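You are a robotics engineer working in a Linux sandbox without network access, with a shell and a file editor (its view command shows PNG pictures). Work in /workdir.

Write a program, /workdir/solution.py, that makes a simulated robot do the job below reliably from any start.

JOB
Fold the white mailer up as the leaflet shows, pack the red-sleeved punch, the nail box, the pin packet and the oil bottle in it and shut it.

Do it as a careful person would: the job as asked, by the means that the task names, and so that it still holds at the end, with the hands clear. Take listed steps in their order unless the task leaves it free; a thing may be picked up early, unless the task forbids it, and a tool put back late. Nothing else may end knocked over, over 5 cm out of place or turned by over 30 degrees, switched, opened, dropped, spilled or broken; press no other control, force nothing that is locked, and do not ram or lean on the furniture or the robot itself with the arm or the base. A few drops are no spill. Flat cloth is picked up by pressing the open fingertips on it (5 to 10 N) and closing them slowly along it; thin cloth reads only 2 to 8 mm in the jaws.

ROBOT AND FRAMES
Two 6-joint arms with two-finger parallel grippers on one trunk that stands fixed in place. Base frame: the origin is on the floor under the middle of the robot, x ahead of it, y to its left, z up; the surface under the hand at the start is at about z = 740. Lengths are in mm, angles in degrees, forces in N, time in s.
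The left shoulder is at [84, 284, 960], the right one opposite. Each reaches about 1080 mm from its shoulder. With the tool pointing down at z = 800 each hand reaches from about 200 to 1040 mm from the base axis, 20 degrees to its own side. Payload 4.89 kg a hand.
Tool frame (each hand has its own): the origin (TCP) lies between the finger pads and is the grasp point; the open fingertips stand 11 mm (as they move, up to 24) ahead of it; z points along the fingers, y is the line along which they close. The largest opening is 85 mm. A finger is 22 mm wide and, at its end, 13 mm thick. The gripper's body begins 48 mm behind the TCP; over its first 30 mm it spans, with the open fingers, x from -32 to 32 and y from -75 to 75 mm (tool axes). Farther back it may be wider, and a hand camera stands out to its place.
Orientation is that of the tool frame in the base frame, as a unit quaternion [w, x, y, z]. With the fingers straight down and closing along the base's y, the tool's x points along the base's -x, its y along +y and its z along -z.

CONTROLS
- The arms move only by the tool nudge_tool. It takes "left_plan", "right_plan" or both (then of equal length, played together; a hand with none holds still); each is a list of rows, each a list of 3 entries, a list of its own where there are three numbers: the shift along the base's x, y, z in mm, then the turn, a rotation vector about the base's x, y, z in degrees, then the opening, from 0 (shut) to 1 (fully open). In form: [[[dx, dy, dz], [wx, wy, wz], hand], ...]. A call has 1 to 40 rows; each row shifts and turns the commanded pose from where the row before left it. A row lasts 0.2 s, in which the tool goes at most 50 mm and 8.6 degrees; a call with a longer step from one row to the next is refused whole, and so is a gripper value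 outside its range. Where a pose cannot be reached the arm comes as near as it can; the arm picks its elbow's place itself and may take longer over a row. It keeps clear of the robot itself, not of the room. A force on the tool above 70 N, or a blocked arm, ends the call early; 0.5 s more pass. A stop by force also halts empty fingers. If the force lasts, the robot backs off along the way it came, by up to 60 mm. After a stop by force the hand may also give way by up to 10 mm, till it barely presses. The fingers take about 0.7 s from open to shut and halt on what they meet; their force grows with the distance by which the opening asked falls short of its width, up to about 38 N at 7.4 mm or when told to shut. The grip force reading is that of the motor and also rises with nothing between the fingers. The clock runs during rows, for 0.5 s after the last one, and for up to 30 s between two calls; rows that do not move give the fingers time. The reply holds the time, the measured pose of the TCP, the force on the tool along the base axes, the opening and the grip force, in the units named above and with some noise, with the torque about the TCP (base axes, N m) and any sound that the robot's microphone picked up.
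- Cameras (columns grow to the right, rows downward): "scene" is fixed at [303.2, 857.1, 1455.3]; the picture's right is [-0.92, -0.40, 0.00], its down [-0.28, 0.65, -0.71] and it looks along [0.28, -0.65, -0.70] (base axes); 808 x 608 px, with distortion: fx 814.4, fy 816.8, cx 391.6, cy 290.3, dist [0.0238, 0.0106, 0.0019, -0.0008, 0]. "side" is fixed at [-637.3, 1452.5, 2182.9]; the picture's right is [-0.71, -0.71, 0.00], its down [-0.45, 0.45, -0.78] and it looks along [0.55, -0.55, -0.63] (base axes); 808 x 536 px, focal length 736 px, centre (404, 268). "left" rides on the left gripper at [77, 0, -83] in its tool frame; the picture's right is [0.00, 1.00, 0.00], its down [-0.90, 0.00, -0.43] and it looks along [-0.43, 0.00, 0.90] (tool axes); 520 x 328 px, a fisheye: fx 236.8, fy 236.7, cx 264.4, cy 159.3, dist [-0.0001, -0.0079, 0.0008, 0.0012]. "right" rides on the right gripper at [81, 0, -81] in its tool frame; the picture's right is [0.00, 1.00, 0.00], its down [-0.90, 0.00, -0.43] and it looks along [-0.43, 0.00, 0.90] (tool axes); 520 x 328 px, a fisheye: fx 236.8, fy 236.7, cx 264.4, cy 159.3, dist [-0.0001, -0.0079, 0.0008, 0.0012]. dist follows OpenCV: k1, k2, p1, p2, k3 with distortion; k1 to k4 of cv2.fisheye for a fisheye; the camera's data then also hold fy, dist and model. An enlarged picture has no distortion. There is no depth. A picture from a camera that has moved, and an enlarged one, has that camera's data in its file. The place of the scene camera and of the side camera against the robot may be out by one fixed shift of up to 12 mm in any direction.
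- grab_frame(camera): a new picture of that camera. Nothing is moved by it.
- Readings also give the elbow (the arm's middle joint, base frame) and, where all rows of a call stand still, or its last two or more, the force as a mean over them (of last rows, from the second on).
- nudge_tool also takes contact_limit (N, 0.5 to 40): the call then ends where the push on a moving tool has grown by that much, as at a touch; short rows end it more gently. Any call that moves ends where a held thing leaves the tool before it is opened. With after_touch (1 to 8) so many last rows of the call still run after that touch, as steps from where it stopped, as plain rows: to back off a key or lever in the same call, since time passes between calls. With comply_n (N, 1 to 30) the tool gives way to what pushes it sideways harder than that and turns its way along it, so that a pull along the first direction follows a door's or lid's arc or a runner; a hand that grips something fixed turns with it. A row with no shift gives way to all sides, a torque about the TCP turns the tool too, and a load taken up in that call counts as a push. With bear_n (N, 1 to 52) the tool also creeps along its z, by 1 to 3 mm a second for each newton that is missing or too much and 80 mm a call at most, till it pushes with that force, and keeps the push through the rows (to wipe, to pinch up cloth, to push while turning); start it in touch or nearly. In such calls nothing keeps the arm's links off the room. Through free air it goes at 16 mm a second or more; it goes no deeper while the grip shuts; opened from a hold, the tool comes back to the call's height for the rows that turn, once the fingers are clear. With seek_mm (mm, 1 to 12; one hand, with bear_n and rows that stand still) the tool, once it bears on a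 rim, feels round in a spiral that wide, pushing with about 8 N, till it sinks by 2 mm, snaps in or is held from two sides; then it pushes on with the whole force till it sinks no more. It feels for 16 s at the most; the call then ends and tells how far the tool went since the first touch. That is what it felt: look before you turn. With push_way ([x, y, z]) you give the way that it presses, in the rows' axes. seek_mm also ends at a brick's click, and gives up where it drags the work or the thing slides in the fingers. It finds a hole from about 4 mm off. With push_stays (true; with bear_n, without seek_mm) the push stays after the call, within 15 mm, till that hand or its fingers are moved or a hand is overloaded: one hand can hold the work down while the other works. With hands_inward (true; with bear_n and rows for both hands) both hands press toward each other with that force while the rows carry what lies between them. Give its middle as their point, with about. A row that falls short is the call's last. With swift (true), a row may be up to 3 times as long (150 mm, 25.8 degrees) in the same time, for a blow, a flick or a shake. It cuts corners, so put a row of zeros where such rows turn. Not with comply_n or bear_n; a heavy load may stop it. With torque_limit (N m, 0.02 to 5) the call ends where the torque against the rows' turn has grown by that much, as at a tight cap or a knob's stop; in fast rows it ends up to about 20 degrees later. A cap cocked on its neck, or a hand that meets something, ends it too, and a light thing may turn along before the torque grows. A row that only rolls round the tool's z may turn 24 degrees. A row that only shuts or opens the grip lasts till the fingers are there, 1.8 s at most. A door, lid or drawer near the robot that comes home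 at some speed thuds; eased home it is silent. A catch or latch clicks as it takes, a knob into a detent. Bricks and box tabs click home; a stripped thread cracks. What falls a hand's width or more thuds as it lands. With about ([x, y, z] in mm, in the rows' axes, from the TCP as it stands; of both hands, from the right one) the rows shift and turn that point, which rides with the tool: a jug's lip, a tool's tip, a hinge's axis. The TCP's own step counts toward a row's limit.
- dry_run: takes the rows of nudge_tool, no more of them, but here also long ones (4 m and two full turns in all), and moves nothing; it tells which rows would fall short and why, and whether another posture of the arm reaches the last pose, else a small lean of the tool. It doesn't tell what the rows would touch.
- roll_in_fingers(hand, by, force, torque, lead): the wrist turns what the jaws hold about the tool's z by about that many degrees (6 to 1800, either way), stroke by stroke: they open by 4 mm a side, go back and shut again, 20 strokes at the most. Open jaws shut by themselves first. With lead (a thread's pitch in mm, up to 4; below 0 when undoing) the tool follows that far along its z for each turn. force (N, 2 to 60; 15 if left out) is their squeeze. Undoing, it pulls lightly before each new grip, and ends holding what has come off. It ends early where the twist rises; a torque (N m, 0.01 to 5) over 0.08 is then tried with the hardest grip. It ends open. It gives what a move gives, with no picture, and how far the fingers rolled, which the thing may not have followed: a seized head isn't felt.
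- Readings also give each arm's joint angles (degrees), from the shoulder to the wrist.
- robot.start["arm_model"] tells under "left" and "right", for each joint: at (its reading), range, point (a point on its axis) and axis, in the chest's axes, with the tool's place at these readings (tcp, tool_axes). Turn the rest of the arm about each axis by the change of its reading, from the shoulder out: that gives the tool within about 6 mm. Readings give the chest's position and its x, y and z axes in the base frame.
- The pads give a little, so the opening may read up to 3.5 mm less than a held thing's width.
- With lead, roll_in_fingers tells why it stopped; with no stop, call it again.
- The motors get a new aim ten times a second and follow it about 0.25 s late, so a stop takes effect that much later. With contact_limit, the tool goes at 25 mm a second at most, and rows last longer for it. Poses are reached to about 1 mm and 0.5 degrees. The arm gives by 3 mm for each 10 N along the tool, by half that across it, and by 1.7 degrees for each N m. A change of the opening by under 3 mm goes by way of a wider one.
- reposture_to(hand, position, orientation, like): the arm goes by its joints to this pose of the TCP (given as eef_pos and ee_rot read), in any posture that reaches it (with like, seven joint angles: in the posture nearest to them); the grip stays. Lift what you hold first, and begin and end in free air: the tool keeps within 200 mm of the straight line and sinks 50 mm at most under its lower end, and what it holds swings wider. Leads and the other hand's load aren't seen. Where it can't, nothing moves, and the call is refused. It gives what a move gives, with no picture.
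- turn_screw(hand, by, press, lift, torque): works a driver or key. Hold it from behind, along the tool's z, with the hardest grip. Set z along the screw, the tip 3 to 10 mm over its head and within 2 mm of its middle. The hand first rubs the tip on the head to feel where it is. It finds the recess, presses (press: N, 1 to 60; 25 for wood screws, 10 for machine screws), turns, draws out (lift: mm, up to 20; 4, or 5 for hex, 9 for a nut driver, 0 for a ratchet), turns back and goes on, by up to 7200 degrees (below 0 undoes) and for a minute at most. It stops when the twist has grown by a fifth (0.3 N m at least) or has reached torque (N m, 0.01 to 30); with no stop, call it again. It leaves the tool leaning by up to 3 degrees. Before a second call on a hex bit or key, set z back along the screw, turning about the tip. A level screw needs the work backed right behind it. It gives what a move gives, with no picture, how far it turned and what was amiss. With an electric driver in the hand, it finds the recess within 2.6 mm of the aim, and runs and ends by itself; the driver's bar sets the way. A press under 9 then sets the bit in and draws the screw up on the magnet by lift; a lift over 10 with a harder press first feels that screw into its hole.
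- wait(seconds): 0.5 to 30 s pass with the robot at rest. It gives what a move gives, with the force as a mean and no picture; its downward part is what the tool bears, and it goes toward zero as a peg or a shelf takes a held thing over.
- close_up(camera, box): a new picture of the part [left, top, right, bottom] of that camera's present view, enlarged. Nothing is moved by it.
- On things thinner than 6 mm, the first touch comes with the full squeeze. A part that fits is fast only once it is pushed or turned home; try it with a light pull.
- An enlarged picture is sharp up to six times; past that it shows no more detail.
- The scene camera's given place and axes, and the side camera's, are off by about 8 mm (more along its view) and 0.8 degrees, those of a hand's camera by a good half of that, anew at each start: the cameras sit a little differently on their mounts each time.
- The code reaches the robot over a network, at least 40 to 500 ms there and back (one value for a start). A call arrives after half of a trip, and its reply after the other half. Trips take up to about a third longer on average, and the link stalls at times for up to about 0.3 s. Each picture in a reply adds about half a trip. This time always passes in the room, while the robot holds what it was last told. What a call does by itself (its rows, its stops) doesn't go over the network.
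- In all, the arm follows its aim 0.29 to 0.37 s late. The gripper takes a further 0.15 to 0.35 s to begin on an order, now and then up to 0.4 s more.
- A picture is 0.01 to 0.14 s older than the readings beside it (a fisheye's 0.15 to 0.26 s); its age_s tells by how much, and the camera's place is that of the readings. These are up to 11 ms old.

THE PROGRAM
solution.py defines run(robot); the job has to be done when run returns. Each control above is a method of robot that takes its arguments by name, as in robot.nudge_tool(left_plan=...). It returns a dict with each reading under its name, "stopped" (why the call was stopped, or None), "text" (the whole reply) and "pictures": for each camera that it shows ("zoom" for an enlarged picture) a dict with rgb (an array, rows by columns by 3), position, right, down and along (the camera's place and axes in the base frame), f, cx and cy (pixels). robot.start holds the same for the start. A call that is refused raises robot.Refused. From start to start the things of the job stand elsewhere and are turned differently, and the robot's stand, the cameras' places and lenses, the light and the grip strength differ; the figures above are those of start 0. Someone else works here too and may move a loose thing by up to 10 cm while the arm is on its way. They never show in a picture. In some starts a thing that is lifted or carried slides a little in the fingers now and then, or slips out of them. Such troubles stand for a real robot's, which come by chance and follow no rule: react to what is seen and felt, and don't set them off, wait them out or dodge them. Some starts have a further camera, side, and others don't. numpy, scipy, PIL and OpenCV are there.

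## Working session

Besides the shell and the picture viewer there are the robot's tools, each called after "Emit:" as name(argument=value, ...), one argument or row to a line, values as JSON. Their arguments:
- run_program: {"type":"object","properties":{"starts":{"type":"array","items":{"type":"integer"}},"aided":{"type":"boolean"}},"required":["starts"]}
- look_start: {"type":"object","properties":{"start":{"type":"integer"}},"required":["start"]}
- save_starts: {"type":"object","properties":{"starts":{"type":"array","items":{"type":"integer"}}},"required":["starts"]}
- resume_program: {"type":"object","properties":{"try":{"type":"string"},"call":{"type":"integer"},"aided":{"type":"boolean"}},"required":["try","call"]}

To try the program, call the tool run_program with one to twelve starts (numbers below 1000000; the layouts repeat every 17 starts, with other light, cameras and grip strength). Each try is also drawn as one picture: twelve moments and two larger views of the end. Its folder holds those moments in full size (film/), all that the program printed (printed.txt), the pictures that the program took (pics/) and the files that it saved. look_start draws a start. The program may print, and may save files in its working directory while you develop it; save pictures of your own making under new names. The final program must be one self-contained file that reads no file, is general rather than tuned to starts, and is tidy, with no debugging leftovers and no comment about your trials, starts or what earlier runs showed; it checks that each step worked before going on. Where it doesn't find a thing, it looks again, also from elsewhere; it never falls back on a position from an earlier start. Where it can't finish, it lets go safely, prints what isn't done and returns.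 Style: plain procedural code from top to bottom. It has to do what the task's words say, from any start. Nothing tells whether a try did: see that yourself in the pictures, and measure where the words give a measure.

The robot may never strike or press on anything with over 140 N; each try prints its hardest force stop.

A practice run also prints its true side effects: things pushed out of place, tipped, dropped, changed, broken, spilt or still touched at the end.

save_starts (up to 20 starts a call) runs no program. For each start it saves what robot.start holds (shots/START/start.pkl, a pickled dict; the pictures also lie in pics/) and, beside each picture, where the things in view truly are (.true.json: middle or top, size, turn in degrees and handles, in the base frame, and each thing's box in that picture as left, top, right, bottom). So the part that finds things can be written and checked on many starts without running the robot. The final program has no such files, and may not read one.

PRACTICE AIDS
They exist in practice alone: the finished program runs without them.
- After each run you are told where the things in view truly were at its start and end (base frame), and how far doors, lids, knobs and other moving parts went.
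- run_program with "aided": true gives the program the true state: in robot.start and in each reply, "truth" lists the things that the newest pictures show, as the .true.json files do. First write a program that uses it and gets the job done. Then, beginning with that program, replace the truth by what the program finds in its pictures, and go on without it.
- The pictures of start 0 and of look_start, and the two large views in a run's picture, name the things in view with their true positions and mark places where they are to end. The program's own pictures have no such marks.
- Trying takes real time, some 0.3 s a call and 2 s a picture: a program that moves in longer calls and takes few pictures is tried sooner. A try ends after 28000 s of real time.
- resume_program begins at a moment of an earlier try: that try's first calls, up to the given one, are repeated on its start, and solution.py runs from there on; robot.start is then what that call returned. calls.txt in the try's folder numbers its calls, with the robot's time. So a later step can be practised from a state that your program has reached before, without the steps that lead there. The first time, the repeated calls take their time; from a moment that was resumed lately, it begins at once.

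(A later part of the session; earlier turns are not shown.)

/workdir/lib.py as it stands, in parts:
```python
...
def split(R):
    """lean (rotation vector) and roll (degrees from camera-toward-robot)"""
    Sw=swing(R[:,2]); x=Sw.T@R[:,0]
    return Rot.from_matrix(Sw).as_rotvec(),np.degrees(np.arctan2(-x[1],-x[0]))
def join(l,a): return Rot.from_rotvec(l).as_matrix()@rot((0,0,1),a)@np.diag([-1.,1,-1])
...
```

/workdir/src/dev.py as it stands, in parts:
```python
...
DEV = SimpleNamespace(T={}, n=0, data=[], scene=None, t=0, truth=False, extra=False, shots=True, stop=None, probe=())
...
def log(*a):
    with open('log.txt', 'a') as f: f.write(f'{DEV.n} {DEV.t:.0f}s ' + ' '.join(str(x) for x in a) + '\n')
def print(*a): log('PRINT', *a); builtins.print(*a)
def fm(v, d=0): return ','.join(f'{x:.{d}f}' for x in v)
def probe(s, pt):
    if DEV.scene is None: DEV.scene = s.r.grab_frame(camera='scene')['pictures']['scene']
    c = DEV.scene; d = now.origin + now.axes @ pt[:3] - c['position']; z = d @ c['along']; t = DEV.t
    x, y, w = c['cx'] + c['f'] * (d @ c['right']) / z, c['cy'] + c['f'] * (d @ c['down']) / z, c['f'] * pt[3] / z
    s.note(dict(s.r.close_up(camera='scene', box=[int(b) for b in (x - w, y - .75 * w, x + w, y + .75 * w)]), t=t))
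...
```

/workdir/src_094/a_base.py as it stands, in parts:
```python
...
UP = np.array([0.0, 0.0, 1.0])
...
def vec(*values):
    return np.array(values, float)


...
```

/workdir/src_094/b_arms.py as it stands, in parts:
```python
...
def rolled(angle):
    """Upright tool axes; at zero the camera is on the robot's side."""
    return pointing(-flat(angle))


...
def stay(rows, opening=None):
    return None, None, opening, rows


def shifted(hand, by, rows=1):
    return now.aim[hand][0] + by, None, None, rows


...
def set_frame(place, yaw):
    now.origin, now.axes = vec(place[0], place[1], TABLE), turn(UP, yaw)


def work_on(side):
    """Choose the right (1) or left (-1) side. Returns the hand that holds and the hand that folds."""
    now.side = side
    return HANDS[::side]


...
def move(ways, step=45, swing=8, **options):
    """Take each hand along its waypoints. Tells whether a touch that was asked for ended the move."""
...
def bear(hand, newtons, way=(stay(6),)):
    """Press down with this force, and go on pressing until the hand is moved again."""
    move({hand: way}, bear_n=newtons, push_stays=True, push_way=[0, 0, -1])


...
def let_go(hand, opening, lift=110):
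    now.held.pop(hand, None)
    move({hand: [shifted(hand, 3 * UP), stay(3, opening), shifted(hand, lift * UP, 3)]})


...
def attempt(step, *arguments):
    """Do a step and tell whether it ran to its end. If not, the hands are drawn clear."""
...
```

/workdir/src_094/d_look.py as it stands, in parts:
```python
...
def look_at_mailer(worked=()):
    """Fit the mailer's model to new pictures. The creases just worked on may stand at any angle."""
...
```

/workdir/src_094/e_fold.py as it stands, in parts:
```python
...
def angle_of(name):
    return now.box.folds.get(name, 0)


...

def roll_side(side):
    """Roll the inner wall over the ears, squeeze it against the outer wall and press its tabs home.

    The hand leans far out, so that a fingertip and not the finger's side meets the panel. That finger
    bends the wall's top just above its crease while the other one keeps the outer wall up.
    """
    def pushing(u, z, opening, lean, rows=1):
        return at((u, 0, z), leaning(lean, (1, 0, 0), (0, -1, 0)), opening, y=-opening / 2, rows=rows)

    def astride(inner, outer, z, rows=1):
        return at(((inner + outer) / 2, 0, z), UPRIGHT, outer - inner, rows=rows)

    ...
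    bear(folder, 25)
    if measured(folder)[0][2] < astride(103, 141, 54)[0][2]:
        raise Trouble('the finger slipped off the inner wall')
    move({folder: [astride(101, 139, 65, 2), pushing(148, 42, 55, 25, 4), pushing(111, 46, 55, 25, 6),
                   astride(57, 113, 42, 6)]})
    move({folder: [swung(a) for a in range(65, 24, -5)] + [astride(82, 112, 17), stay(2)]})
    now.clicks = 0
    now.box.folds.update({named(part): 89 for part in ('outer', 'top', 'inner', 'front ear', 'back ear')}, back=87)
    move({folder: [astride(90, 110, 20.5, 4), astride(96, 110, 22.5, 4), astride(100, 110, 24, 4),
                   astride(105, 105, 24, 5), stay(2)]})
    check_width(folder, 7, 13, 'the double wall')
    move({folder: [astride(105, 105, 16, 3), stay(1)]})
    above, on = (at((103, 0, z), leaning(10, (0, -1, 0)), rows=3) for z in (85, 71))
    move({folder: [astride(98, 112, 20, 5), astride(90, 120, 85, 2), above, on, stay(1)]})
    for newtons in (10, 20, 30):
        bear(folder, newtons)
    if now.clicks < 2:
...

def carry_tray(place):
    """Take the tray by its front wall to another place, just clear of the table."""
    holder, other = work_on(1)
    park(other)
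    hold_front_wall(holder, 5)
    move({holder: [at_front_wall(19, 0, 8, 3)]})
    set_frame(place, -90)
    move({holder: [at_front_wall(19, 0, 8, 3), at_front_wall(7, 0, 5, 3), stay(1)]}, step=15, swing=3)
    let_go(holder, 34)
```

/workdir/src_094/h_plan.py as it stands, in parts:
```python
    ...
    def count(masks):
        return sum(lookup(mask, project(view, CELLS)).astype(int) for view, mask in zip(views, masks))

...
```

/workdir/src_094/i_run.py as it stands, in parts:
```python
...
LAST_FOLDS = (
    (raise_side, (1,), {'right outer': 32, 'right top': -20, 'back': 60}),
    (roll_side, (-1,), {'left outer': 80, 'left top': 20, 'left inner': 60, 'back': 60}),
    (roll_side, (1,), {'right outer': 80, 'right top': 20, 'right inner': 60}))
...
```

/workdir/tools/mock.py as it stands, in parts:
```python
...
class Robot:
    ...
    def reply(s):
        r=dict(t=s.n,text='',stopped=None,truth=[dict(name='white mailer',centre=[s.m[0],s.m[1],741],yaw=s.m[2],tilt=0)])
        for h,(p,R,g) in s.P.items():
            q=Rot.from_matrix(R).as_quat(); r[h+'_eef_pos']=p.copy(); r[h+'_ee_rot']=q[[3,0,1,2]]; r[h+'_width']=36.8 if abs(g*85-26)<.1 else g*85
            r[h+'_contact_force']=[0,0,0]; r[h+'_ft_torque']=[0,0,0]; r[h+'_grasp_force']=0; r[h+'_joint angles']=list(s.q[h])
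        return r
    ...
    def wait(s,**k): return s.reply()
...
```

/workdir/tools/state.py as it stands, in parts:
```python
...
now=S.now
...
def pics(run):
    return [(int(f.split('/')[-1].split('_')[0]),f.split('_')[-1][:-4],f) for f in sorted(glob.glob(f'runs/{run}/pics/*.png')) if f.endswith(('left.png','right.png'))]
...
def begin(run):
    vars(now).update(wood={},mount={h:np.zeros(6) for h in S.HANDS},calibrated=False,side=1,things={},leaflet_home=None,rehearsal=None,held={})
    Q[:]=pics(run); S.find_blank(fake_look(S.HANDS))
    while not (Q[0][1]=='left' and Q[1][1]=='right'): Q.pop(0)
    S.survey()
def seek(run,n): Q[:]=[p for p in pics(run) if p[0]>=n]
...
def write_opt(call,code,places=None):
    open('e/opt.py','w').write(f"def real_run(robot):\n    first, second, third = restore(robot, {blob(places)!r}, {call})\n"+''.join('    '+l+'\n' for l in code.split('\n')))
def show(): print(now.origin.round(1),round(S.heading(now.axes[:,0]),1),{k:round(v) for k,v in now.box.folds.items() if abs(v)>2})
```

```bash
cd /workdir && cat >> tools/state.py <<'EOF'
def pairs(run):
    P=pics(run); return [a[0] for a,b in zip(P,P[1:]) if a[1]=='left' and b[1]=='right' and b[0]==a[0]+1]
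def mime(step,*args):
    now.aim={h:(S.vec(500,200 if h=='left' else -200,1050),S.rolled(0),85) for h in S.HANDS}; now.clicks=0
    now.rehearsal={h:[] for h in S.HANDS}; m=S.measured; S.measured=lambda h:now.aim[h][:2]
    try: step(*args)
    finally: now.rehearsal=None; S.measured=m
EOF
cat > /tmp/s79.py <<'EOF'
import sys; sys.path.insert(0,'tools')
from state import *
R='094_start79'; begin(R); print(pairs(R))
seek(R,68); S.look_at_mailer(); show()
S.set_frame((520,-20),-90); S.look_at_mailer(); show()
for step,a,least in S.FIRST_FOLDS:
    mime(step,*a); S.look_at_mailer(least); show()
S.set_frame((510,40),-90); S.look_at_mailer(); show()
for k,(step,a,least) in enumerate(S.LAST_FOLDS[:2]):
    mime(step,*a); S.look_at_mailer(least); show()
    code="DEV.shots=False\nDEV.probe=[vec(-105,0,40,110)]\nattempt(roll_side,-1)\nDEV.probe=()\nlook_at_mailer(LAST_FOLDS[1][2])"
    write_opt((160,182)[k],code); import shutil; shutil.copy('e/opt.py',f'e/opt{k}.py')
EOF
python3 /tmp/s79.py
```

```text
[3, 7, 10, 14, 18, 68, 81, 104, 122, 138, 152, 169, 181, 198, 222, 246, 270, 293, 317, 340, 357, 380]
[475.2 -43.8 740. ] -97.2 {}
[530.3 -18.8 740. ] -90.5 {}
[531.4 -13.8 740. ] -90.7 {'front': 34, 'back': 30, 'lid': -2}
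[532.9 -13.9 740. ] -90.4 {'front': 88, 'back': 83, 'right back ear': -4, 'left back ear': -3}
[534.  -14.1 740. ] -90.2 {'right front ear': 72, 'right back ear': 75, 'front': 88, 'back': 81, 'left back ear': -4, 'left wing': -2}
[537.  -14.3 740. ] -90.3 {'left front ear': 72, 'left back ear': 74, 'right front ear': 72, 'right back ear': 75, 'front': 88, 'back': 80, 'right wing': -2, 'left wing': -2}
[536.9 -13.1 740. ] -90.4 {'left outer': 41, 'left top': 5, 'back': 78, 'left front ear': 86, 'left back ear': 80, 'right front ear': 72, 'right back ear': 75, 'front': 88, 'right wing': -2, 'left wing': -2}
[509.   37.1 740. ] -90.6 {'left outer': 41, 'left top': 5, 'back': 78, 'left front ear': 86, 'left back ear': 81, 'right front ear': 72, 'right back ear': 75, 'front': 88, 'right wing': -2, 'left wing': -2}
[508.1  37.4 740. ] -90.7 {'right outer': 42, 'right top': 3, 'back': 77, 'left outer': 41, 'left top': 5, 'left front ear': 86, 'left back ear': 81, 'right front ear': 86, 'right back ear': 81, 'front': 88, 'right wing': -2, 'left wing': -2}
[512.9  39.3 740. ] -92.4 {'left outer': 52, 'left top': 65, 'left inner': 84, 'back': 84, 'right outer': 40, 'right top': 3, 'left front ear': 89, 'left back ear': 89, 'right front ear': 86, 'right back ear': 81, 'front': 88, 'right wing': -2}
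```

```bash
cd /workdir && python3 - <<'EOF'
s=open('e/opt0.py').read().split('\n')
head=s[:2]; head[1]=head[1].replace(', 160)',', 173)')
body='''DEV.shots=False
work_on(-1); robot.wait(seconds=0.5); log(now.reply["text"][:900])
log(*[f"{k}:{fm(now.axes.T@(v['centre']-now.origin))}:{v.get('now')}" for k,v in DEV.T.items() if k.startswith(('left','front','back','white'))])
for pt in (vec(-105,0,40,90),vec(-105,45,40,45),vec(-105,-45,40,45)): probe(robot,pt)
robot.grab_frame(camera='left'); robot.grab_frame(camera='right')
now.aim['left']=(*now.aim['left'][:2],0)
for n in (10,20,30,38): bear('left',n)
for pt in (vec(-105,0,40,90),vec(-105,45,40,45),vec(-105,-45,40,45)): probe(robot,pt)
robot.grab_frame(camera='left'); robot.grab_frame(camera='right')
log(*[f"{k}:{fm(now.axes.T@(v['centre']-now.origin))}:{v.get('now')}" for k,v in DEV.T.items() if k.startswith(('left','front','back','white'))])'''
open('e/opt.py','w').write('\n'.join(head)+'\n'+''.join('    '+l+'\n' for l in body.split('\n')))
EOF
./mk2 src/dev.py e/opt.py
```

```text
1920 solution.py
```

Emit:
resume_program(
  try="094_start79",
  call=173,
  aided=true,
)

```text
start 79: the program ran to its end; ended at 603 s after 16 calls; force stops 0; side effects: set box right back ear is still touched; set box left roll is still touched; picture: runs/097_start79/film.png
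truly, at the start (base frame, mm): white mailer middle [475.0, -44.0, 741.0], turned -97.0 degrees; red-sleeved punch middle [605.0, -391.0, 762.0], turned -13.0 degrees; white mailer inside top [479.0, -44.0, 743.0], turned -97.0 degrees; nail box middle [427.0, 222.0, 751.0], turned -10.0 degrees; pin packet middle [646.0, 170.0, 749.0], turned -161.0 degrees; oil bottle middle [475.0, 308.0, 749.0], turned 102.0 degrees; white mailer right back ear middle [546.0, -185.0, 741.0], turned to 0.0 degrees (shut 90.0, open 0.0); white mailer right outer wall middle [458.0, -182.0, 741.0], turned to -0.0 degrees (shut 90.0, open 0.0); white mailer right wall top middle [454.0, -215.0, 741.0], turned to 0.0 degrees (shut 90.0, open 0.0); white mailer right inner wall middle [450.0, -248.0, 741.0], turned to 0.0 degrees (shut 90.0, open 0.0); white mailer right lid wing middle [637.0, -184.0, 741.0], turned to 0.0 degrees (shut 90.0, open 0.0); white mailer back wall middle [564.0, -55.0, 741.0], turned to -0.0 degrees (shut 90.0, open 0.0); leaflet middle [830.0, 364.0, 873.0], turned -89.0 degrees; white mailer right front ear middle [371.0, -163.0, 742.0], turned to -0.0 degrees (shut 90.0, open 0.0); white mailer lid middle [651.0, -65.0, 741.0], turned to -0.0 degrees (shut 90.0, open 0.0); white mailer left inner wall middle [500.0, 161.0, 741.0], turned to 0.0 degrees (shut 90.0, open 0.0)
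truly, at the end (base frame, mm): white mailer middle [511.0, 39.0, 741.0], turned -91.0 degrees; red-sleeved punch middle [605.0, -391.0, 762.0], turned -13.0 degrees; white mailer inside top [515.0, 39.0, 743.0], turned -91.0 degrees; nail box middle [610.0, 298.0, 751.0], turned 90.0 degrees; pin packet middle [686.0, 375.0, 749.0], turned -180.0 degrees; oil bottle middle [439.0, 334.0, 749.0], turned -120.0 degrees; white mailer right back ear middle [544.0, -67.0, 772.0], turned to 89.6 degrees (shut 90.0, open 0.0); white mailer left wall top middle [513.0, 143.0, 802.0], turned to 94.2 degrees (shut 90.0, open 0.0); white mailer right outer wall middle [509.0, -92.0, 762.0], turned to 40.9 degrees (shut 90.0, open 0.0); white mailer right wall top middle [509.0, -118.0, 784.0], turned to 1.2 degrees (shut 90.0, open 0.0); white mailer right front ear middle [474.0, -67.0, 773.0], turned to 85.3 degrees (shut 90.0, open 0.0); white mailer left inner wall middle [513.0, 141.0, 772.0], turned to 86.3 degrees (shut 90.0, open 0.0); white mailer left outer wall middle [513.0, 147.0, 772.0], turned to 90.4 degrees (shut 90.0, open 0.0); white mailer left front ear middle [478.0, 145.0, 773.0], turned to 90.0 degrees (shut 90.0, open 0.0); white mailer left back ear middle [548.0, 143.0, 772.0], turned to 90.0 degrees (shut 90.0, open 0.0); white mailer right inner wall middle [508.0, -142.0, 807.0], turned to 1.3 degrees (shut 90.0, open 0.0)
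truly, parts that move: white mailer right back ear turns from 90 (shut) to 0 (open) degrees: 0 at the start, 0 to 0 on the way, 0 at the end; white mailer right outer wall turns from 90 (shut) to 0 (open) degrees: -0 at the start, -0 to -0 on the way, -0 at the end; white mailer right wall top turns from 90 (shut) to 0 (open) degrees: 0 at the start, 0 to 0 on the way, 0 at the end; white mailer right inner wall turns from 90 (shut) to 0 (open) degrees: 0 at the start, 0 to 0 on the way, 0 at the end; white mailer right lid wing turns from 90 (shut) to 0 (open) degrees: 0 at the start, 0 to 0 on the way, 0 at the end; white mailer back wall turns from 90 (shut) to 0 (open) degrees: -0 at the start, -0 to -0 on the way, -0 at the end; white mailer right front ear turns from 90 (shut) to 0 (open) degrees: -0 at the start, -0 to -0 on the way, -0 at the end; white mailer lid turns from 90 (shut) to 0 (open) degrees: -0 at the start, -0 to -0 on the way, -0 at the end
```

```bash
cd /workdir; cat runs/097_start79/log.txt | cut -c1-700; cut -d' ' -f1,3- runs/097_start79/trace.txt | cut -c1-200; ls runs/097_start79/pics | grep png | tr '\n' ' '
```

```text
174 590s t: 589.0
left_eef_pos: [504.5, 141.3, 829.9]
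left_ee_rot: [0.086, 0.005, 0.996, 0.003]
left_contact_force: [-0.1, -0.3, 0.7]
left_ft_torque: [0.0, 0.03, 0.01]
left_width: 0.1
left_grasp_force: 26.6
left_joint angles: [19.0, 18.4, 0.0, 123.9, 151.5, 93.6, 18.2]
left_elbow: [185.3, 367.6, 1362.6]
right_eef_pos: [527.2, -65.6, 788.4]
right_ee_rot: [0.131, 0.004, 0.991, -0.001]
right_contact_force: [0.7, -1.5, 7.4]
right_still pressing with: 8
right_ft_torque: [0.01, -0.34, -0.06]
right_width: 2.9
right_grasp_force: 31.7
right_joint angles: [26.8, 29.7, 0.0, 117.4, 160.5, 96.9, 26.5]
right_elbow: [248.4, -320.9, 1327.2]
left joints allow a turn about the tool's z of: [190.0, -150.0]
chest position: [0.0, 0.7, 960.4]
chest axes: [[1.0, 0.0, 0.0001], [0.0, 1.0, 0.0], [-0.0001, 0.0, 1.0]]
174 590s white mailer:-2,3,2:None left wall top:-107,4,63:78.0 left inner wall:-103,4,34:101.2 left outer wall:-110,4,32:89.6 left front ear:-107,-32,33:89.5 left back ear:-107,39,32:89.5
177 595s    * bear:270<real_run:1917<run:1905  heard: click, click
182 601s white mailer:-2,3,1:None left wall top:-106,4,62:94.2 left inner wall:-104,4,32:86.3 left outer wall:-110,4,32:90.4 left front ear:-107,-31,33:90.0 left back ear:-106,39,32:90.0
177 |L -104,-0,66 w0.1 F0,-3,10 |r 103,27,25 w2.9 F1,1,8 M-2,3,1 y-91 t0 lfe90 lbe90 lo90 lt81 li98 rfe85 rbe90 ro41
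178 |L -102,0,64 w0.1 F0,-5,22 |r 103,27,25 w2.9 F2,2,7 M-2,3,1 y-91 t0 lfe90 lbe90 lo90 lt90 li90 rfe85 rbe90 ro41
179 |L -102,1,64 w0.1 F1,-5,29 |r 103,26,25 w2.9 F0,1,6 M-2,3,1 y-91 t0 lfe90 lbe90 lo90 lt92 li88 rfe85 rbe89 ro41
180 |L -102,0,65 w0.1 F0,-7,38 |r 103,26,25 w2.9 F1,2,7 M-2,3,1 y-91 t0 lfe90 lbe90 lo90 lt94 li86 rfe85 rbe90 ro41
218_scene.png 219_zoom.png 220_zoom.png 221_zoom.png 222_left.png 223_right.png 228_zoom.png 229_zoom.png 230_zoom.png 231_left.png 232_right.png 
```

```bash
cd /workdir && python3 - <<'EOF'
s=open('e/opt0.py').read().split('\n')
head=s[:2]; head[1]=head[1].replace(', 160)',', 176)')
body='''DEV.shots=False
work_on(-1); log([l for l in robot.start["text"].split(chr(10)) if not l.startswith(("chest","right","left_j","left_el"))])
for pt in (vec(-105,0,40,90),vec(-105,45,40,45),vec(-105,-45,40,45)): probe(robot,pt)
robot.grab_frame(camera='left'); robot.grab_frame(camera='right')
log(*[f"{k}:{fm(now.axes.T@(v['centre']-now.origin),1)}:{v.get('now')}" for k,v in DEV.T.items() if k.startswith(('left','front','back','white'))])
now.aim['left']=(*now.aim['left'][:2],0)
for n in (38,20,45): bear('left',n)
for k in range(4): move({'left':[shifted('left',3*UP,3),stay(2)]})'''
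open('e/opt.py','w').write('\n'.join(head)+'\n'+''.join('    '+l+'\n' for l in body.split('\n')))
EOF
./mk2 src/dev.py e/opt.py
```

```text
1918 solution.py
```

Emit:
resume_program(
  try="094_start79",
  call=176,
  aided=true,
)

```text
start 79: the program ran to its end; ended at 612 s after 13 calls; force stops 0; side effects: set box right back ear is still touched; set box left roll is still touched; picture: runs/098_start79/film.png
truly, at the start (base frame, mm): white mailer middle [475.0, -44.0, 741.0], turned -97.0 degrees; red-sleeved punch middle [605.0, -391.0, 762.0], turned -13.0 degrees; white mailer inside top [479.0, -44.0, 743.0], turned -97.0 degrees; nail box middle [427.0, 222.0, 751.0], turned -10.0 degrees; pin packet middle [646.0, 170.0, 749.0], turned -161.0 degrees; oil bottle middle [475.0, 308.0, 749.0], turned 102.0 degrees; white mailer right back ear middle [546.0, -185.0, 741.0], turned to 0.0 degrees (shut 90.0, open 0.0); white mailer right outer wall middle [458.0, -182.0, 741.0], turned to -0.0 degrees (shut 90.0, open 0.0); white mailer right wall top middle [454.0, -215.0, 741.0], turned to 0.0 degrees (shut 90.0, open 0.0); white mailer right inner wall middle [450.0, -248.0, 741.0], turned to 0.0 degrees (shut 90.0, open 0.0); white mailer right lid wing middle [637.0, -184.0, 741.0], turned to 0.0 degrees (shut 90.0, open 0.0); white mailer back wall middle [564.0, -55.0, 741.0], turned to -0.0 degrees (shut 90.0, open 0.0); leaflet middle [830.0, 364.0, 873.0], turned -89.0 degrees; white mailer right front ear middle [371.0, -163.0, 742.0], turned to -0.0 degrees (shut 90.0, open 0.0); white mailer lid middle [651.0, -65.0, 741.0], turned to -0.0 degrees (shut 90.0, open 0.0); white mailer left inner wall middle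 [500.0, 161.0, 741.0], turned to 0.0 degrees (shut 90.0, open 0.0)
truly, at the end (base frame, mm): white mailer middle [511.0, 39.0, 741.0], turned -91.0 degrees; white mailer inside top [515.0, 39.0, 743.0], turned -91.0 degrees; nail box middle [610.0, 298.0, 751.0], turned 90.0 degrees; pin packet middle [686.0, 375.0, 749.0], turned -180.0 degrees; oil bottle middle [439.0, 334.0, 749.0], turned -120.0 degrees; white mailer right back ear middle [544.0, -67.0, 772.0], turned to 89.3 degrees (shut 90.0, open 0.0); white mailer left wall top middle [513.0, 144.0, 802.0], turned to 94.5 degrees (shut 90.0, open 0.0); white mailer right outer wall middle [509.0, -92.0, 762.0], turned to 40.9 degrees (shut 90.0, open 0.0); white mailer right wall top middle [508.0, -118.0, 784.0], turned to 1.2 degrees (shut 90.0, open 0.0); white mailer right front ear middle [474.0, -67.0, 773.0], turned to 85.3 degrees (shut 90.0, open 0.0); white mailer left inner wall middle [513.0, 141.0, 772.0], turned to 85.9 degrees (shut 90.0, open 0.0); white mailer left outer wall middle [513.0, 148.0, 772.0], turned to 89.6 degrees (shut 90.0, open 0.0); white mailer left front ear middle [478.0, 145.0, 773.0], turned to 89.5 degrees (shut 90.0, open 0.0); white mailer left back ear middle [548.0, 144.0, 772.0], turned to 89.5 degrees (shut 90.0, open 0.0); white mailer right inner wall middle [508.0, -142.0, 807.0], turned to 1.2 degrees (shut 90.0, open 0.0); white mailer left lid wing middle [580.0, 157.0, 861.0], turned to -0.1 degrees (shut 90.0, open 0.0)
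truly, parts that move: white mailer right back ear turns from 90 (shut) to 0 (open) degrees: 0 at the start, 0 to 0 on the way, 0 at the end; white mailer right outer wall turns from 90 (shut) to 0 (open) degrees: -0 at the start, -0 to -0 on the way, -0 at the end; white mailer right wall top turns from 90 (shut) to 0 (open) degrees: 0 at the start, 0 to 0 on the way, 0 at the end; white mailer right inner wall turns from 90 (shut) to 0 (open) degrees: 0 at the start, 0 to 0 on the way, 0 at the end; white mailer right lid wing turns from 90 (shut) to 0 (open) degrees: 0 at the start, 0 to 0 on the way, 0 at the end; white mailer back wall turns from 90 (shut) to 0 (open) degrees: -0 at the start, -0 to -0 on the way, -0 at the end; white mailer right front ear turns from 90 (shut) to 0 (open) degrees: -0 at the start, -0 to -0 on the way, -0 at the end; white mailer lid turns from 90 (shut) to 0 (open) degrees: -0 at the start, -0 to -0 on the way, -0 at the end
```

```bash
cd /workdir; cat runs/098_start79/log.txt | cut -c1-700; cut -d' ' -f1,3- runs/098_start79/trace.txt | cut -c1-200; ls runs/098_start79/pics | grep png | tr '\n' ' '
```

```text
176 595s ['t: 595.3', 'left_eef_pos: [504.6, 140.1, 827.5]', 'left_ee_rot: [0.086, 0.005, 0.996, 0.003]', 'left_contact_force: [-5.6, -1.4, 30.5]', 'left_mean force: [-5.79, -0.25, 28.17]', 'left_still pressing with: 30', 'left_ft_torque: [0.06, 0.34, 0.01]', 'left_width: 0.0', 'left_grasp_force: 26.4', "left joints allow a turn about the tool's z of: [190.0, -150.0]"]
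178 595s white mailer:-1.7,2.9,1.0:None left wall top:-105.7,3.7,62.0:93.9 left inner wall:-103.7,3.7,32.0:86.5 left outer wall:-109.7,3.6,32.0:90.3 left front ear:-107.3,-32.4,33.0:89.9 left back ear:-106.1,38.7,32.0:89.9 left lid wing:-121.5,70.5,121.0:-0.1
179 |L -103,-0,63 w0.0 F-0,-7,37 |r 104,27,26 w3.1 F1,3,9 M-2,3,1 y-91 t0 lfe90 lbe90 lo90 lt94 li86 rfe85 rbe90 ro41
180 |L -103,-0,64 w0.0 F1,-4,21 |r 104,27,26 w3.1 F-1,-0,7 M-2,3,1 y-91 t0 lfe90 lbe90 lo90 lt94 li86 rfe85 rbe89 ro41
181 |L -103,-0,63 w0.0 F1,-8,44 |r 104,27,26 w3.1 F1,3,8 M-2,3,1 y-91 t0 lfe90 lbe90 lo90 lt94 li86 rfe85 rbe90 ro41
182 |L -103,-0,63 w0.0 F-2,-6,37 |r 104,27,26 w3.1 F1,2,8 M-2,3,1 y-91 t0 lfe90 lbe90 lo90 lt94 li86 rfe85 rbe90 ro41
183 |L -103,-0,63 w0.0 F-1,-8,32 |r 104,27,26 w3.1 F1,2,9 M-2,3,1 y-91 t0 lfe90 lbe90 lo90 lt94 li86 rfe85 rbe90 ro41
184 |L -103,-0,64 w0.0 F-1,-3,24 |r 104,27,26 w3.1 F-1,1,7 M-2,3,1 y-91 t0 lfe90 lbe90 lo90 lt94 li86 rfe85 rbe89 ro41
185 |L -104,1,64 w0.0 F0,-3,16 |r 104,27,26 w3.1 F-1,-0,7 M-2,3,1 y-91 t0 lfe90 lbe90 lo90 lt94 li86 rfe85 rbe89 ro41
221_scene.png 222_zoom.png 223_zoom.png 224_zoom.png 225_left.png 226_right.png 
```

```bash
cd /workdir && cat > /tmp/rolls.py <<'EOF'
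import glob,re
for d in sorted(glob.glob('runs/09[02]_start*')):
    T=[l.rstrip() for l in open(d+'/trace.txt')]
    clicks={int(l.split()[0]):l.count('click') for l in open(d+'/log.txt') if 'click' in l}
    out=[]; cur=[]
    for l in T:
        n=int(l.split()[0]); w=l.split()[1]
        if w.startswith(('roll_side','bear:')) and 'roll_side' in w and 'hold_' not in w: cur.append((n,l))
        elif cur and 'roll_side' not in w:
            s='l' if '|L' in cur[0][1] else 'r'; o=s+':'
            for n,x in cur[4:-1]:
                g=lambda k:(re.search(rf' {s}{k}(-?\d+)',x) or [0,'?'])[1]
                f=re.search(r'\|[LR] \S+ w(\S+) F\S+,(\S+)',x)
                o+=f" {g('t')}/{g('i')}"+(f"[{f.group(2)}]" if n==cur[6][0] else '')+'!'*clicks.get(n,0)
            out.append(o); cur=[]
    print(d[5:],' || '.join(out))
EOF
python3 /tmp/rolls.py; for d in runs/091_start* runs/094_start*; do echo -n "${d:5} $(grep -c grab_frame $d/calls.txt)  "; done
```

```text
090_start51 l: || l: || l: || r: || r: || r:
090_start52 l: || l: || l: || r: || r: || r:
090_start53 l: || l: || l: || r: || r: || r:
090_start54 l: || l: || l: || r: || r: || r:
090_start55 l: || l: || l: || r: || r: || r:
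090_start56 l: || l: || l: || r: || r: || r:
090_start57 l: || l: || l: || r: || r: || r:
090_start58 l: || l: || l: || r: || r: || r:
090_start59 l: || l: || l: || r: || r: || r:
091_start64 53  091_start65 66  091_start66 59  091_start67 52  091_start68 59  091_start69 84  091_start70 53  091_start71 56  091_start72 50  091_start73 57  091_start74 53  091_start75 73  094_start76 70  094_start77 50  094_start78 70  094_start79 49  094_start80 53  094_start81 55  094_start82 67  094_start83 59  094_start84 54  094_start85 52  094_start86 63  094_start87 76  Traceback (most recent call last):
  File "/tmp/rolls.py", line 14, in <module>
    o+=f" {g('t')}/{g('i')}"+(f"[{f.group(2)}]" if n==cur[6][0] else '')+'!'*clicks.get(n,0)
                                                      ~~~^^^
IndexError: list index out of range
```

```bash
cd /workdir && python3 - <<'EOF'
from PIL import Image
ims=[Image.open(f'runs/094_start79/film/{n}.png').convert('RGB') for n in ('08_558s','09_773s','10_905s')]
print(ims[0].size)
W,H=ims[0].size
M=Image.new('RGB',(1620,1000))
for i,im in enumerate(ims): M.paste(im.crop((int(W*.45),int(H*.2),int(W*.8),int(H*.6))).resize((540,463),Image.LANCZOS),(540*i,0))
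for i,n in enumerate(('222','223','224')): M.paste(Image.open(f'runs/098_start79/pics/{n}_zoom.png').convert('RGB').resize((540,405)),(540*i,470))
M.crop((0,0,1620,880)).save('v/s.png')
EOF
```

```text
(640, 400)
```

View /workdir/v/s.png

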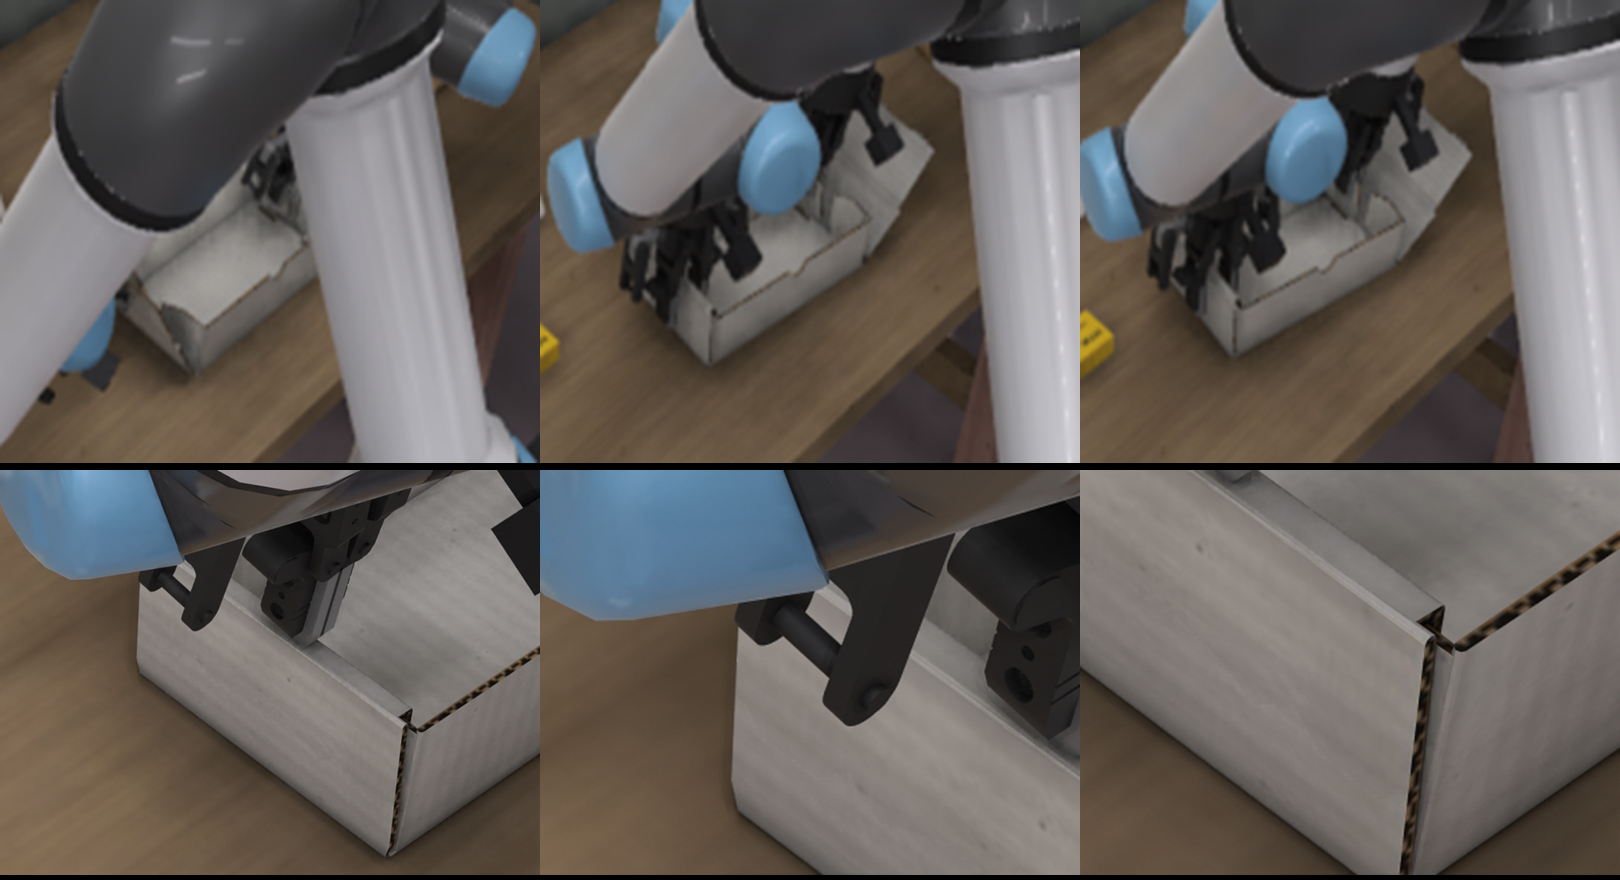

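```bash
cd /workdir && cat > /tmp/rolls.py <<'EOF'
import glob,re,sys
for d in sorted(glob.glob(sys.argv[1])):
    T=[l.rstrip() for l in open(d+'/trace.txt')]
    clicks={int(l.split()[0]):l.count('click') for l in open(d+'/log.txt') if 'click' in l}
    out=[]; cur=[]
    for l in T+['0 end']:
        n=int(l.split()[0]); w=l.split()[1]
        if 'roll_side' in w and 'hold_' not in w and 'let_go' not in w: cur.append((n,l))
        elif len(cur)>6:
            s='l' if '|L' in cur[0][1] else 'r'; o=s+':'
            for n,x in cur[4:-1]:
                g=lambda k:(re.search(rf' {s}{k}(-?\d+)',x) or [0,'?'])[1]
                f=re.search(r'\|[LR] \S+ w(\S+) F\S+,(\S+)',x)
                o+=f" {g('t')}"+(f"/{g('i')}" if n==cur[4][0] else '')+(f"[{f.group(2)}]" if n==cur[6][0] else '')+'!'*clicks.get(n,0)
            out.append(o); cur=[]
        else: cur=[]
    print(d[5:],' || '.join(out))
EOF
python3 /tmp/rolls.py 'runs/09[026]_start*'
```

```text
090_start51 
090_start52 
090_start53 
090_start54 
090_start55 
090_start56 
090_start57 
090_start58 
090_start59 
090_start60 
090_start62 
090_start63 
092_start851 
092_start857 
092_start858 
092_start860 
092_start865 
092_start868 
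092_start874 
092_start877 
092_start882 
092_start894 
092_start911 
092_start928 
096_start79 l: 98/61 70 71[17] 79 81!! 84 91
```

```bash
cd /workdir && grep -n roll_side runs/092_start851/trace.txt | cut -c1-110 | head -24
```

```text
157:198 roll_side:1014 |L -173,-1,66 w38.2 F-0,-0,0 |r 105,25,27 w3.3 F1,-2,8 M-0,3,2 y-92 t0 lfe87 lo63 rfe86
158:199 roll_side:1016 |L -122,2,68 w38.2 F0,-1,4 |r 105,26,27 w3.3 F2,-1,8 M1,3,1 y-91 t0 lfe88 lbe88 lo82 lt
160:201 roll_side:1020 |L -86,-1,39 w56.9 F1,-0,2 |r 105,26,27 w2.9 F0,-2,8 M1,2,2 y-91 t0 lfe90 lbe90 lo90 lt
161:202 roll_side:1022 |L -98,-0,14 w30.8 F1,0,1 |r 105,25,27 w2.9 F1,-2,9 M-0,3,2 y-91 t0 lfe90 lbe90 lo90 lt
162:203 roll_side:1025 |L -106,-1,21 w9.7 F0,-0,-2 |r 105,26,26 w2.9 F-0,-0,7 M-1,4,4 y-91 t1 lfe90 lbe90 lo90
163:204 roll_side:1028 |L -107,-1,17 w9.7 F-1,-4,7 |r 105,26,25 w3.1 F-1,0,8 M-1,4,2 y-91 t0 lfe90 lbe90 lo90 
164:205 roll_side:1030 |L -103,-0,70 w0.1 F-0,1,-1 |r 105,26,25 w2.9 F-1,-1,7 M-1,5,2 y-91 t0 lfe90 lbe90 lo90
167:208 roll_side:1037 |L -102,-1,84 w0.1 F-0,0,1 |r 104,26,25 w2.6 F-0,-1,8 M-1,5,2 y-91 t0 lfe90 lo90 lt93 l
174:217 roll_side:1014 |l -105,-1,18 w9.8 F-1,-4,20 |R 170,1,63 w37.5 F1,1,-0 M-0,1,2 y-91 t0 lfe90 lbe90 lo90
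175:218 roll_side:1016 |l -105,-1,18 w9.8 F-1,-4,19 |R 121,-1,68 w38.0 F-1,0,3 M-0,1,1 y-91 t0 lfe90 lbe90 lo9
177:220 roll_side:1020 |l -106,0,17 w9.8 F1,-2,20 |R 87,-1,39 w57.2 F-2,-1,2 M-0,1,1 y-91 t0 lfe90 lbe90 lo90 
178:221 roll_side:1022 |l -106,0,17 w9.0 F2,-2,18 |R 99,-1,15 w30.9 F-4,-1,4 M-0,1,1 y-91 t0 lfe90 lbe90 lo90 
179:222 roll_side:1025 |l -104,1,17 w9.0 F3,-2,18 |R 107,-2,20 w9.1 F-1,0,-0 M1,1,3 y-92 t1 lfe90 lbe90 lo90 l
180:223 roll_side:1028 |l -104,1,17 w9.5 F3,-2,19 |R 106,0,16 w9.1 F4,-1,10 M1,2,1 y-91 t0 lfe90 lbe90 lo90 lt
181:224 roll_side:1030 |l -104,2,17 w9.0 F1,-2,20 |R 102,-1,67 w0.3 F-1,0,0 M1,2,2 y-91 t0 lfe90 lbe90 lo90 lt
184:227 roll_side:1037 |l -104,2,17 w9.0 F0,-2,21 |R 104,-1,81 w0.3 F0,0,0 M1,2,2 y-91 t0 lfe90 lbe90 lo90 lt9
```

```bash
cd /workdir && cat > /tmp/rolls.py <<'EOF'
import glob,re,sys
for d in sorted(glob.glob(sys.argv[1])):
    T=[l.rstrip() for l in open(d+'/trace.txt')]
    clicks={int(l.split()[0]):l.count('click') for l in open(d+'/log.txt') if 'click' in l}
    out=[]
    for i,l in enumerate(T):
        m=re.search(r'\|([LR]) -?1[67]\d,\S+ w3[678]',l)
        if m and l.split()[1].startswith('roll_side') and i+8<len(T):
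            s=m.group(1).lower(); o=s+':'
            for k in range(4,12):
                x=T[min(i+k,len(T)-1)]; n=int(x.split()[0])
                if k>7 and not x.split()[1].startswith('bear'): break
                g=lambda k:(re.search(rf' {s}{k}(-?\d+)',x) or [0,'?'])[1]
                f=re.search(r'\|[LR] \S+,(\S+) w(\S+) F\S+,(\S+)',x)
                o+=f" {g('t')}"+(f"/{g('i')}" if k in(4,7) else '')+(f"[z{f.group(1)} F{f.group(3)}]" if k==6 else '')+'!'*clicks.get(n,0)
            out.append(o)
    print(d[10:],' || '.join(out))
EOF
python3 /tmp/rolls.py 'runs/09[026]_start*'
```

```text
tart51 l: 98/60 71 72[z20 F13] 77/102 81!! 88 || r: 98/62 76 76[z16 F14] 81/98!! 81 91
tart52 l: 98/62 71 72[z16 F5] 78/102 81!! 89 || r: 98/61 71 72[z16 F12] 79/101 81!! 88
tart53 l: 79/82 70 71[z20 F14] 71/108 74 80!! || r: 90/71 70 71[z15 F6] 74/105 81!! 86
tart54 l: 83/79 71 71[z17 F10] 72/107 77 81!! || r: 90/72 71 72[z13 F8] 74/105 81!! 88
tart55 l: 96/64 71 71[z16 F6] 77/102 81!! 90 || r: 98/60 71 72[z15 F13] 80/99!! 81 88
tart56 l: 98/62 70 71[z17 F7] 77/102 81!! 90 || r: 98/63 71 71[z18 F19] 80/99!! 80 84
tart57 l: 98/60 70 71[z17 F5] 77/102 81!! 89 || r: 99/60 71 71[z17 F11] 79/100 82!! 92
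tart58 l: 97/62 79 80[z20 F18] 80/99!! 80 89 || r: 98/62 71 71[z17 F12] 79/100 81!! 92
tart59 l: 98/62 70 71[z21 F18] 76/103 81!! 88 || r: 98/60 76 77[z18 F6] 78/101 82!! 90
tart60 l: 98/61 74 74[z18 F8] 79/101 81!! 89 || r: 98/61 80 81[z23 F0]!! 81/99
tart62 l: 98/60 72 72[z16 F5] 78/101 81!! 88 || r: 98/61 72 72[z17 F5] 78/101 81!! 91
tart63 l: 99/60 70 71[z18 F8] 78/101 81!! 90 || r: 99/60 71 71[z16 F12] 78/101 81!! 89
tart851 l: 98/60 80 80[z17 F7]!! 80/99 84 94 || r: 99/60 71 71[z16 F10] 78/101 82!! 90
tart857 l: 99/60 73 73[z16 F10] 78/101 81!! 90 || r: 99/60 74 74[z16 F6] 80/99 81!! 89
tart858 l: 97/63 72 72[z16 F11] 77/102 81!! 90 || r: 98/61 72 72[z18 F9] 78/102 83!! 92
tart860 l: 98/59 71 72[z18 F8] 78/101 81!! 89 || r: 99/59 80!! 80[z17 F9] 81/98 82 91
tart865 l: 98/62 81!! 81[z21 F20] 83/96 83 93 || r: 98/61 71 72[z17 F10] 77/102 81!! 92
tart868 l: 98/59 71 71[z17 F10] 78/102 81!! 91 || r: 98/61 71 71[z18 F12] 78/102 81!! 86
tart874 
tart877 l: 80/82 70 71[z20 F21] 71/108 81!! 81 || r: 90/73 71 71[z17 F9] 74/105 81!! 87
tart882 l: 98/61 71 71[z16 F3] 78/101 81!! 89 || r: 98/60 77 78[z17 F10] 80/99!! 82 90
tart894 l: 96/59 71 71[z19 F13] 77/102 81!! 82 || r: 97/63 71 72[z17 F12] 78/102 82!! 89
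tart911 
tart928 l: 98/61 71 72[z16 F15] 79/100 81!! 83 || r: 98/61 71 72[z15 F13] 81/99!! 81 89
tart79 l: 98/61 70 71[z20 F17] 79/100 81!! 84 91
```

```bash
cd /workdir && python3 - <<'EOF'
s=open('e/opt0.py').read().split('\n')
src=open('src/e_fold.py').read()
a=src.index('def roll_side'); b=src.index('def carry_tray')
f=src[a:b].replace('def roll_side','def roll_half')
i=f.index('    move({folder: [astride(90, 110, 20.5, 4)')
f=f[:i]+"""    move({folder: [astride(90, 110, 20.5, 4), astride(95, 110, 22.5, 4), stay(30)]})
    move({folder: [astride(80, 120, 22, 5), astride(70, 120, 85, 2)]})
    let_go(holder, 14)

"""
body='''DEV.shots=False
attempt(roll_half,-1); look_at_mailer(LAST_FOLDS[1][2])
for k in range(3):
    DEV.probe=[vec(-105,0,40,110)] if k==0 else ()
    attempt(roll_side,-1); DEV.probe=(); look_at_mailer(LAST_FOLDS[1][2])
    if angle_of('left outer')>80: break'''
open('e/opt.py','w').write(f+'\n'.join(s[:2])+'\n'+''.join('    '+l+'\n' for l in body.split('\n')))
EOF
./mk2 src/dev.py e/opt.py
```

```text
1948 solution.py
```

Emit:
resume_program(
  try="094_start79",
  call=160,
  aided=true,
)

```text
start 79: the program ran to its end; ended at 640 s after 42 calls; force stops 0; side effects: none; picture: runs/099_start79/film.png
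truly, at the start (base frame, mm): white mailer middle [475.0, -44.0, 741.0], turned -97.0 degrees; red-sleeved punch middle [605.0, -391.0, 762.0], turned -13.0 degrees; white mailer inside top [479.0, -44.0, 743.0], turned -97.0 degrees; nail box middle [427.0, 222.0, 751.0], turned -10.0 degrees; pin packet middle [646.0, 170.0, 749.0], turned -161.0 degrees; oil bottle middle [475.0, 308.0, 749.0], turned 102.0 degrees; white mailer right back ear middle [546.0, -185.0, 741.0], turned to 0.0 degrees (shut 90.0, open 0.0); white mailer right outer wall middle [458.0, -182.0, 741.0], turned to -0.0 degrees (shut 90.0, open 0.0); white mailer right wall top middle [454.0, -215.0, 741.0], turned to 0.0 degrees (shut 90.0, open 0.0); white mailer right inner wall middle [450.0, -248.0, 741.0], turned to 0.0 degrees (shut 90.0, open 0.0); white mailer right lid wing middle [637.0, -184.0, 741.0], turned to 0.0 degrees (shut 90.0, open 0.0); white mailer back wall middle [564.0, -55.0, 741.0], turned to -0.0 degrees (shut 90.0, open 0.0); leaflet middle [830.0, 364.0, 873.0], turned -89.0 degrees; white mailer right front ear middle [371.0, -163.0, 742.0], turned to -0.0 degrees (shut 90.0, open 0.0); white mailer lid middle [651.0, -65.0, 741.0], turned to -0.0 degrees (shut 90.0, open 0.0); white mailer left inner wall middle [500.0, 161.0, 741.0], turned to 0.0 degrees (shut 90.0, open 0.0)
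truly, at the end (base frame, mm): white mailer middle [524.0, 39.0, 741.0], turned -94.0 degrees; red-sleeved punch middle [605.0, -391.0, 762.0], turned -13.0 degrees; white mailer inside top [528.0, 38.0, 743.0], turned -94.0 degrees; nail box middle [610.0, 298.0, 751.0], turned 90.0 degrees; pin packet middle [686.0, 375.0, 749.0], turned -180.0 degrees; oil bottle middle [439.0, 334.0, 749.0], turned -120.0 degrees; white mailer left lid wing middle [601.0, 153.0, 860.0], turned to -0.1 degrees (shut 90.0, open 0.0); white mailer right lid wing middle [585.0, -85.0, 860.0], turned to 0.0 degrees (shut 90.0, open 0.0); white mailer right inner wall middle [512.0, -143.0, 806.0], turned to 1.2 degrees (shut 90.0, open 0.0); white mailer tuck flap middle [600.0, 33.0, 943.0], turned to 1.0 degrees (shut 90.0, open 0.0); white mailer left wall top middle [531.0, 144.0, 804.0], turned to 69.7 degrees (shut 90.0, open 0.0); white mailer right wall top middle [513.0, -119.0, 783.0], turned to 1.2 degrees (shut 90.0, open 0.0); white mailer left front ear middle [495.0, 146.0, 773.0], turned to 89.5 degrees (shut 90.0, open 0.0); white mailer left inner wall middle [530.0, 139.0, 775.0], turned to 107.4 degrees (shut 90.0, open 0.0); white mailer left outer wall middle [531.0, 147.0, 772.0], turned to 89.7 degrees (shut 90.0, open 0.0); white mailer lid middle [593.0, 34.0, 860.0], turned to -0.4 degrees (shut 90.0, open 0.0)
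truly, parts that move: white mailer right back ear turns from 90 (shut) to 0 (open) degrees: 0 at the start, 0 to 0 on the way, 0 at the end; white mailer right outer wall turns from 90 (shut) to 0 (open) degrees: -0 at the start, -0 to -0 on the way, -0 at the end; white mailer right wall top turns from 90 (shut) to 0 (open) degrees: 0 at the start, 0 to 0 on the way, 0 at the end; white mailer right inner wall turns from 90 (shut) to 0 (open) degrees: 0 at the start, 0 to 0 on the way, 0 at the end; white mailer right lid wing turns from 90 (shut) to 0 (open) degrees: 0 at the start, 0 to 0 on the way, 0 at the end; white mailer back wall turns from 90 (shut) to 0 (open) degrees: -0 at the start, -0 to -0 on the way, -0 at the end; white mailer right front ear turns from 90 (shut) to 0 (open) degrees: -0 at the start, -0 to -0 on the way, -0 at the end; white mailer lid turns from 90 (shut) to 0 (open) degrees: -0 at the start, -0 to -0 on the way, -0 at the end
roll_side: the finger slipped off the inner wall
```

```bash
cd /workdir; cat runs/099_start79/log.txt | cut -c1-200; grep -v "|l.*|R" runs/099_start79/trace.txt | cut -d' ' -f1,3-6,11- | sed 's/ rfe.*//' | cut -c1-200
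```

```text
172 580s    * roll_half:1937<attempt:319<real_run:1944 row 18 (left hand): the held thing left the tool; the commanded pose 
178 594s look at 512,37 -91.6 err -0.1,-0.3,-0.2 -0.6 ba=88/85 lo=90/90 lt=89/70 li=89/109 rbe=81/90 [0.93 0.7]
186 628s PRINT roll_side: the finger slipped off the inner wall
191 639s look at 525,37 -94.0 err 1.6,0.6,-0.5 0.0 ba=86/85 lo=90/90 lt=88/70 li=89/107 [0.94 0.7]
167 |L -170,0,65 w37.8 F-0,0,1 M-1,4,2 y-92 t0 lfe88 lo64
168 |L -122,1,68 w37.8 F1,1,4 M0,4,1 y-91 t0 lfe89 lbe88 lo82 lt76 li9
169 |L -118,-0,62 w39.8 F7,-2,22 M0,4,1 y-91 t0 lfe88 lbe88 lo80 lt91 li12
170 |L -87,-1,38 w55.6 F1,0,2 M0,4,1 y-91 t0 lfe90 lbe90 lo90 lt94 li26
171 |L -97,-1,13 w29.9 F1,-1,1 M-1,4,2 y-91 t0 lfe90 lbe90 lo90 lt97 li63
172 |L -105,-0,20 w14.5 F-0,-0,-0 M0,4,3 y-91 t1 lfe90 lbe90 lo90 lt70 li109
173 |L -103,-0,21 w14.8 F-2,-1,-2 M0,4,3 y-91 t1 lfe90 lbe90 lo90 lt70 li109
174 |L -95,-0,85 w50.7 F-0,-1,-0 M0,4,2 y-91 t1 lfe90 lo90 lt70 li109
176 |L -187,-44,297 w85.4 F-0,-0,0 M0,4,1 y-91 t0 lfe90 lt70 li109
184 |L -170,1,66 w37.7 F0,-1,-0 M-1,10,2 y-93 t0 lfe90 lo90 lt70 li108
185 |L -122,-0,68 w37.7 F-1,-0,-0 M-1,11,2 y-93 t0 lfe90 lbe90 lo90 lt70 li108
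186 |L -121,1,52 w38.3 F5,1,4 M-1,11,1 y-94 t0 lfe90 lbe90 lo90 lt70 li108
187 |L -124,-0,148 w48.7 F0,-1,1 M-2,11,2 y-94 t0 ba85 lt70
189 |L -190,-45,281 w84.5 F-0,-1,1 M-2,12,1 y-94 t0 lfe90 lo90 lt70 li107
```

```bash
cd /workdir && python3 - <<'EOF'
s=open('e/opt.py').read()
s=s.replace("move({folder: [astride(90, 110, 20.5, 4), astride(95, 110, 22.5, 4), stay(30)]})","move({folder: [astride(88, 110, 19, 4), stay(30)]})")
s=s.replace("[astride(80, 120, 22, 5), astride(70, 120, 85, 2)]","[astride(60, 130, 30, 8), astride(55, 138, 95, 4)]")
open('e/opt.py','w').write(s)
EOF
./mk2 src/dev.py e/opt.py
```

```text
1948 solution.py
```

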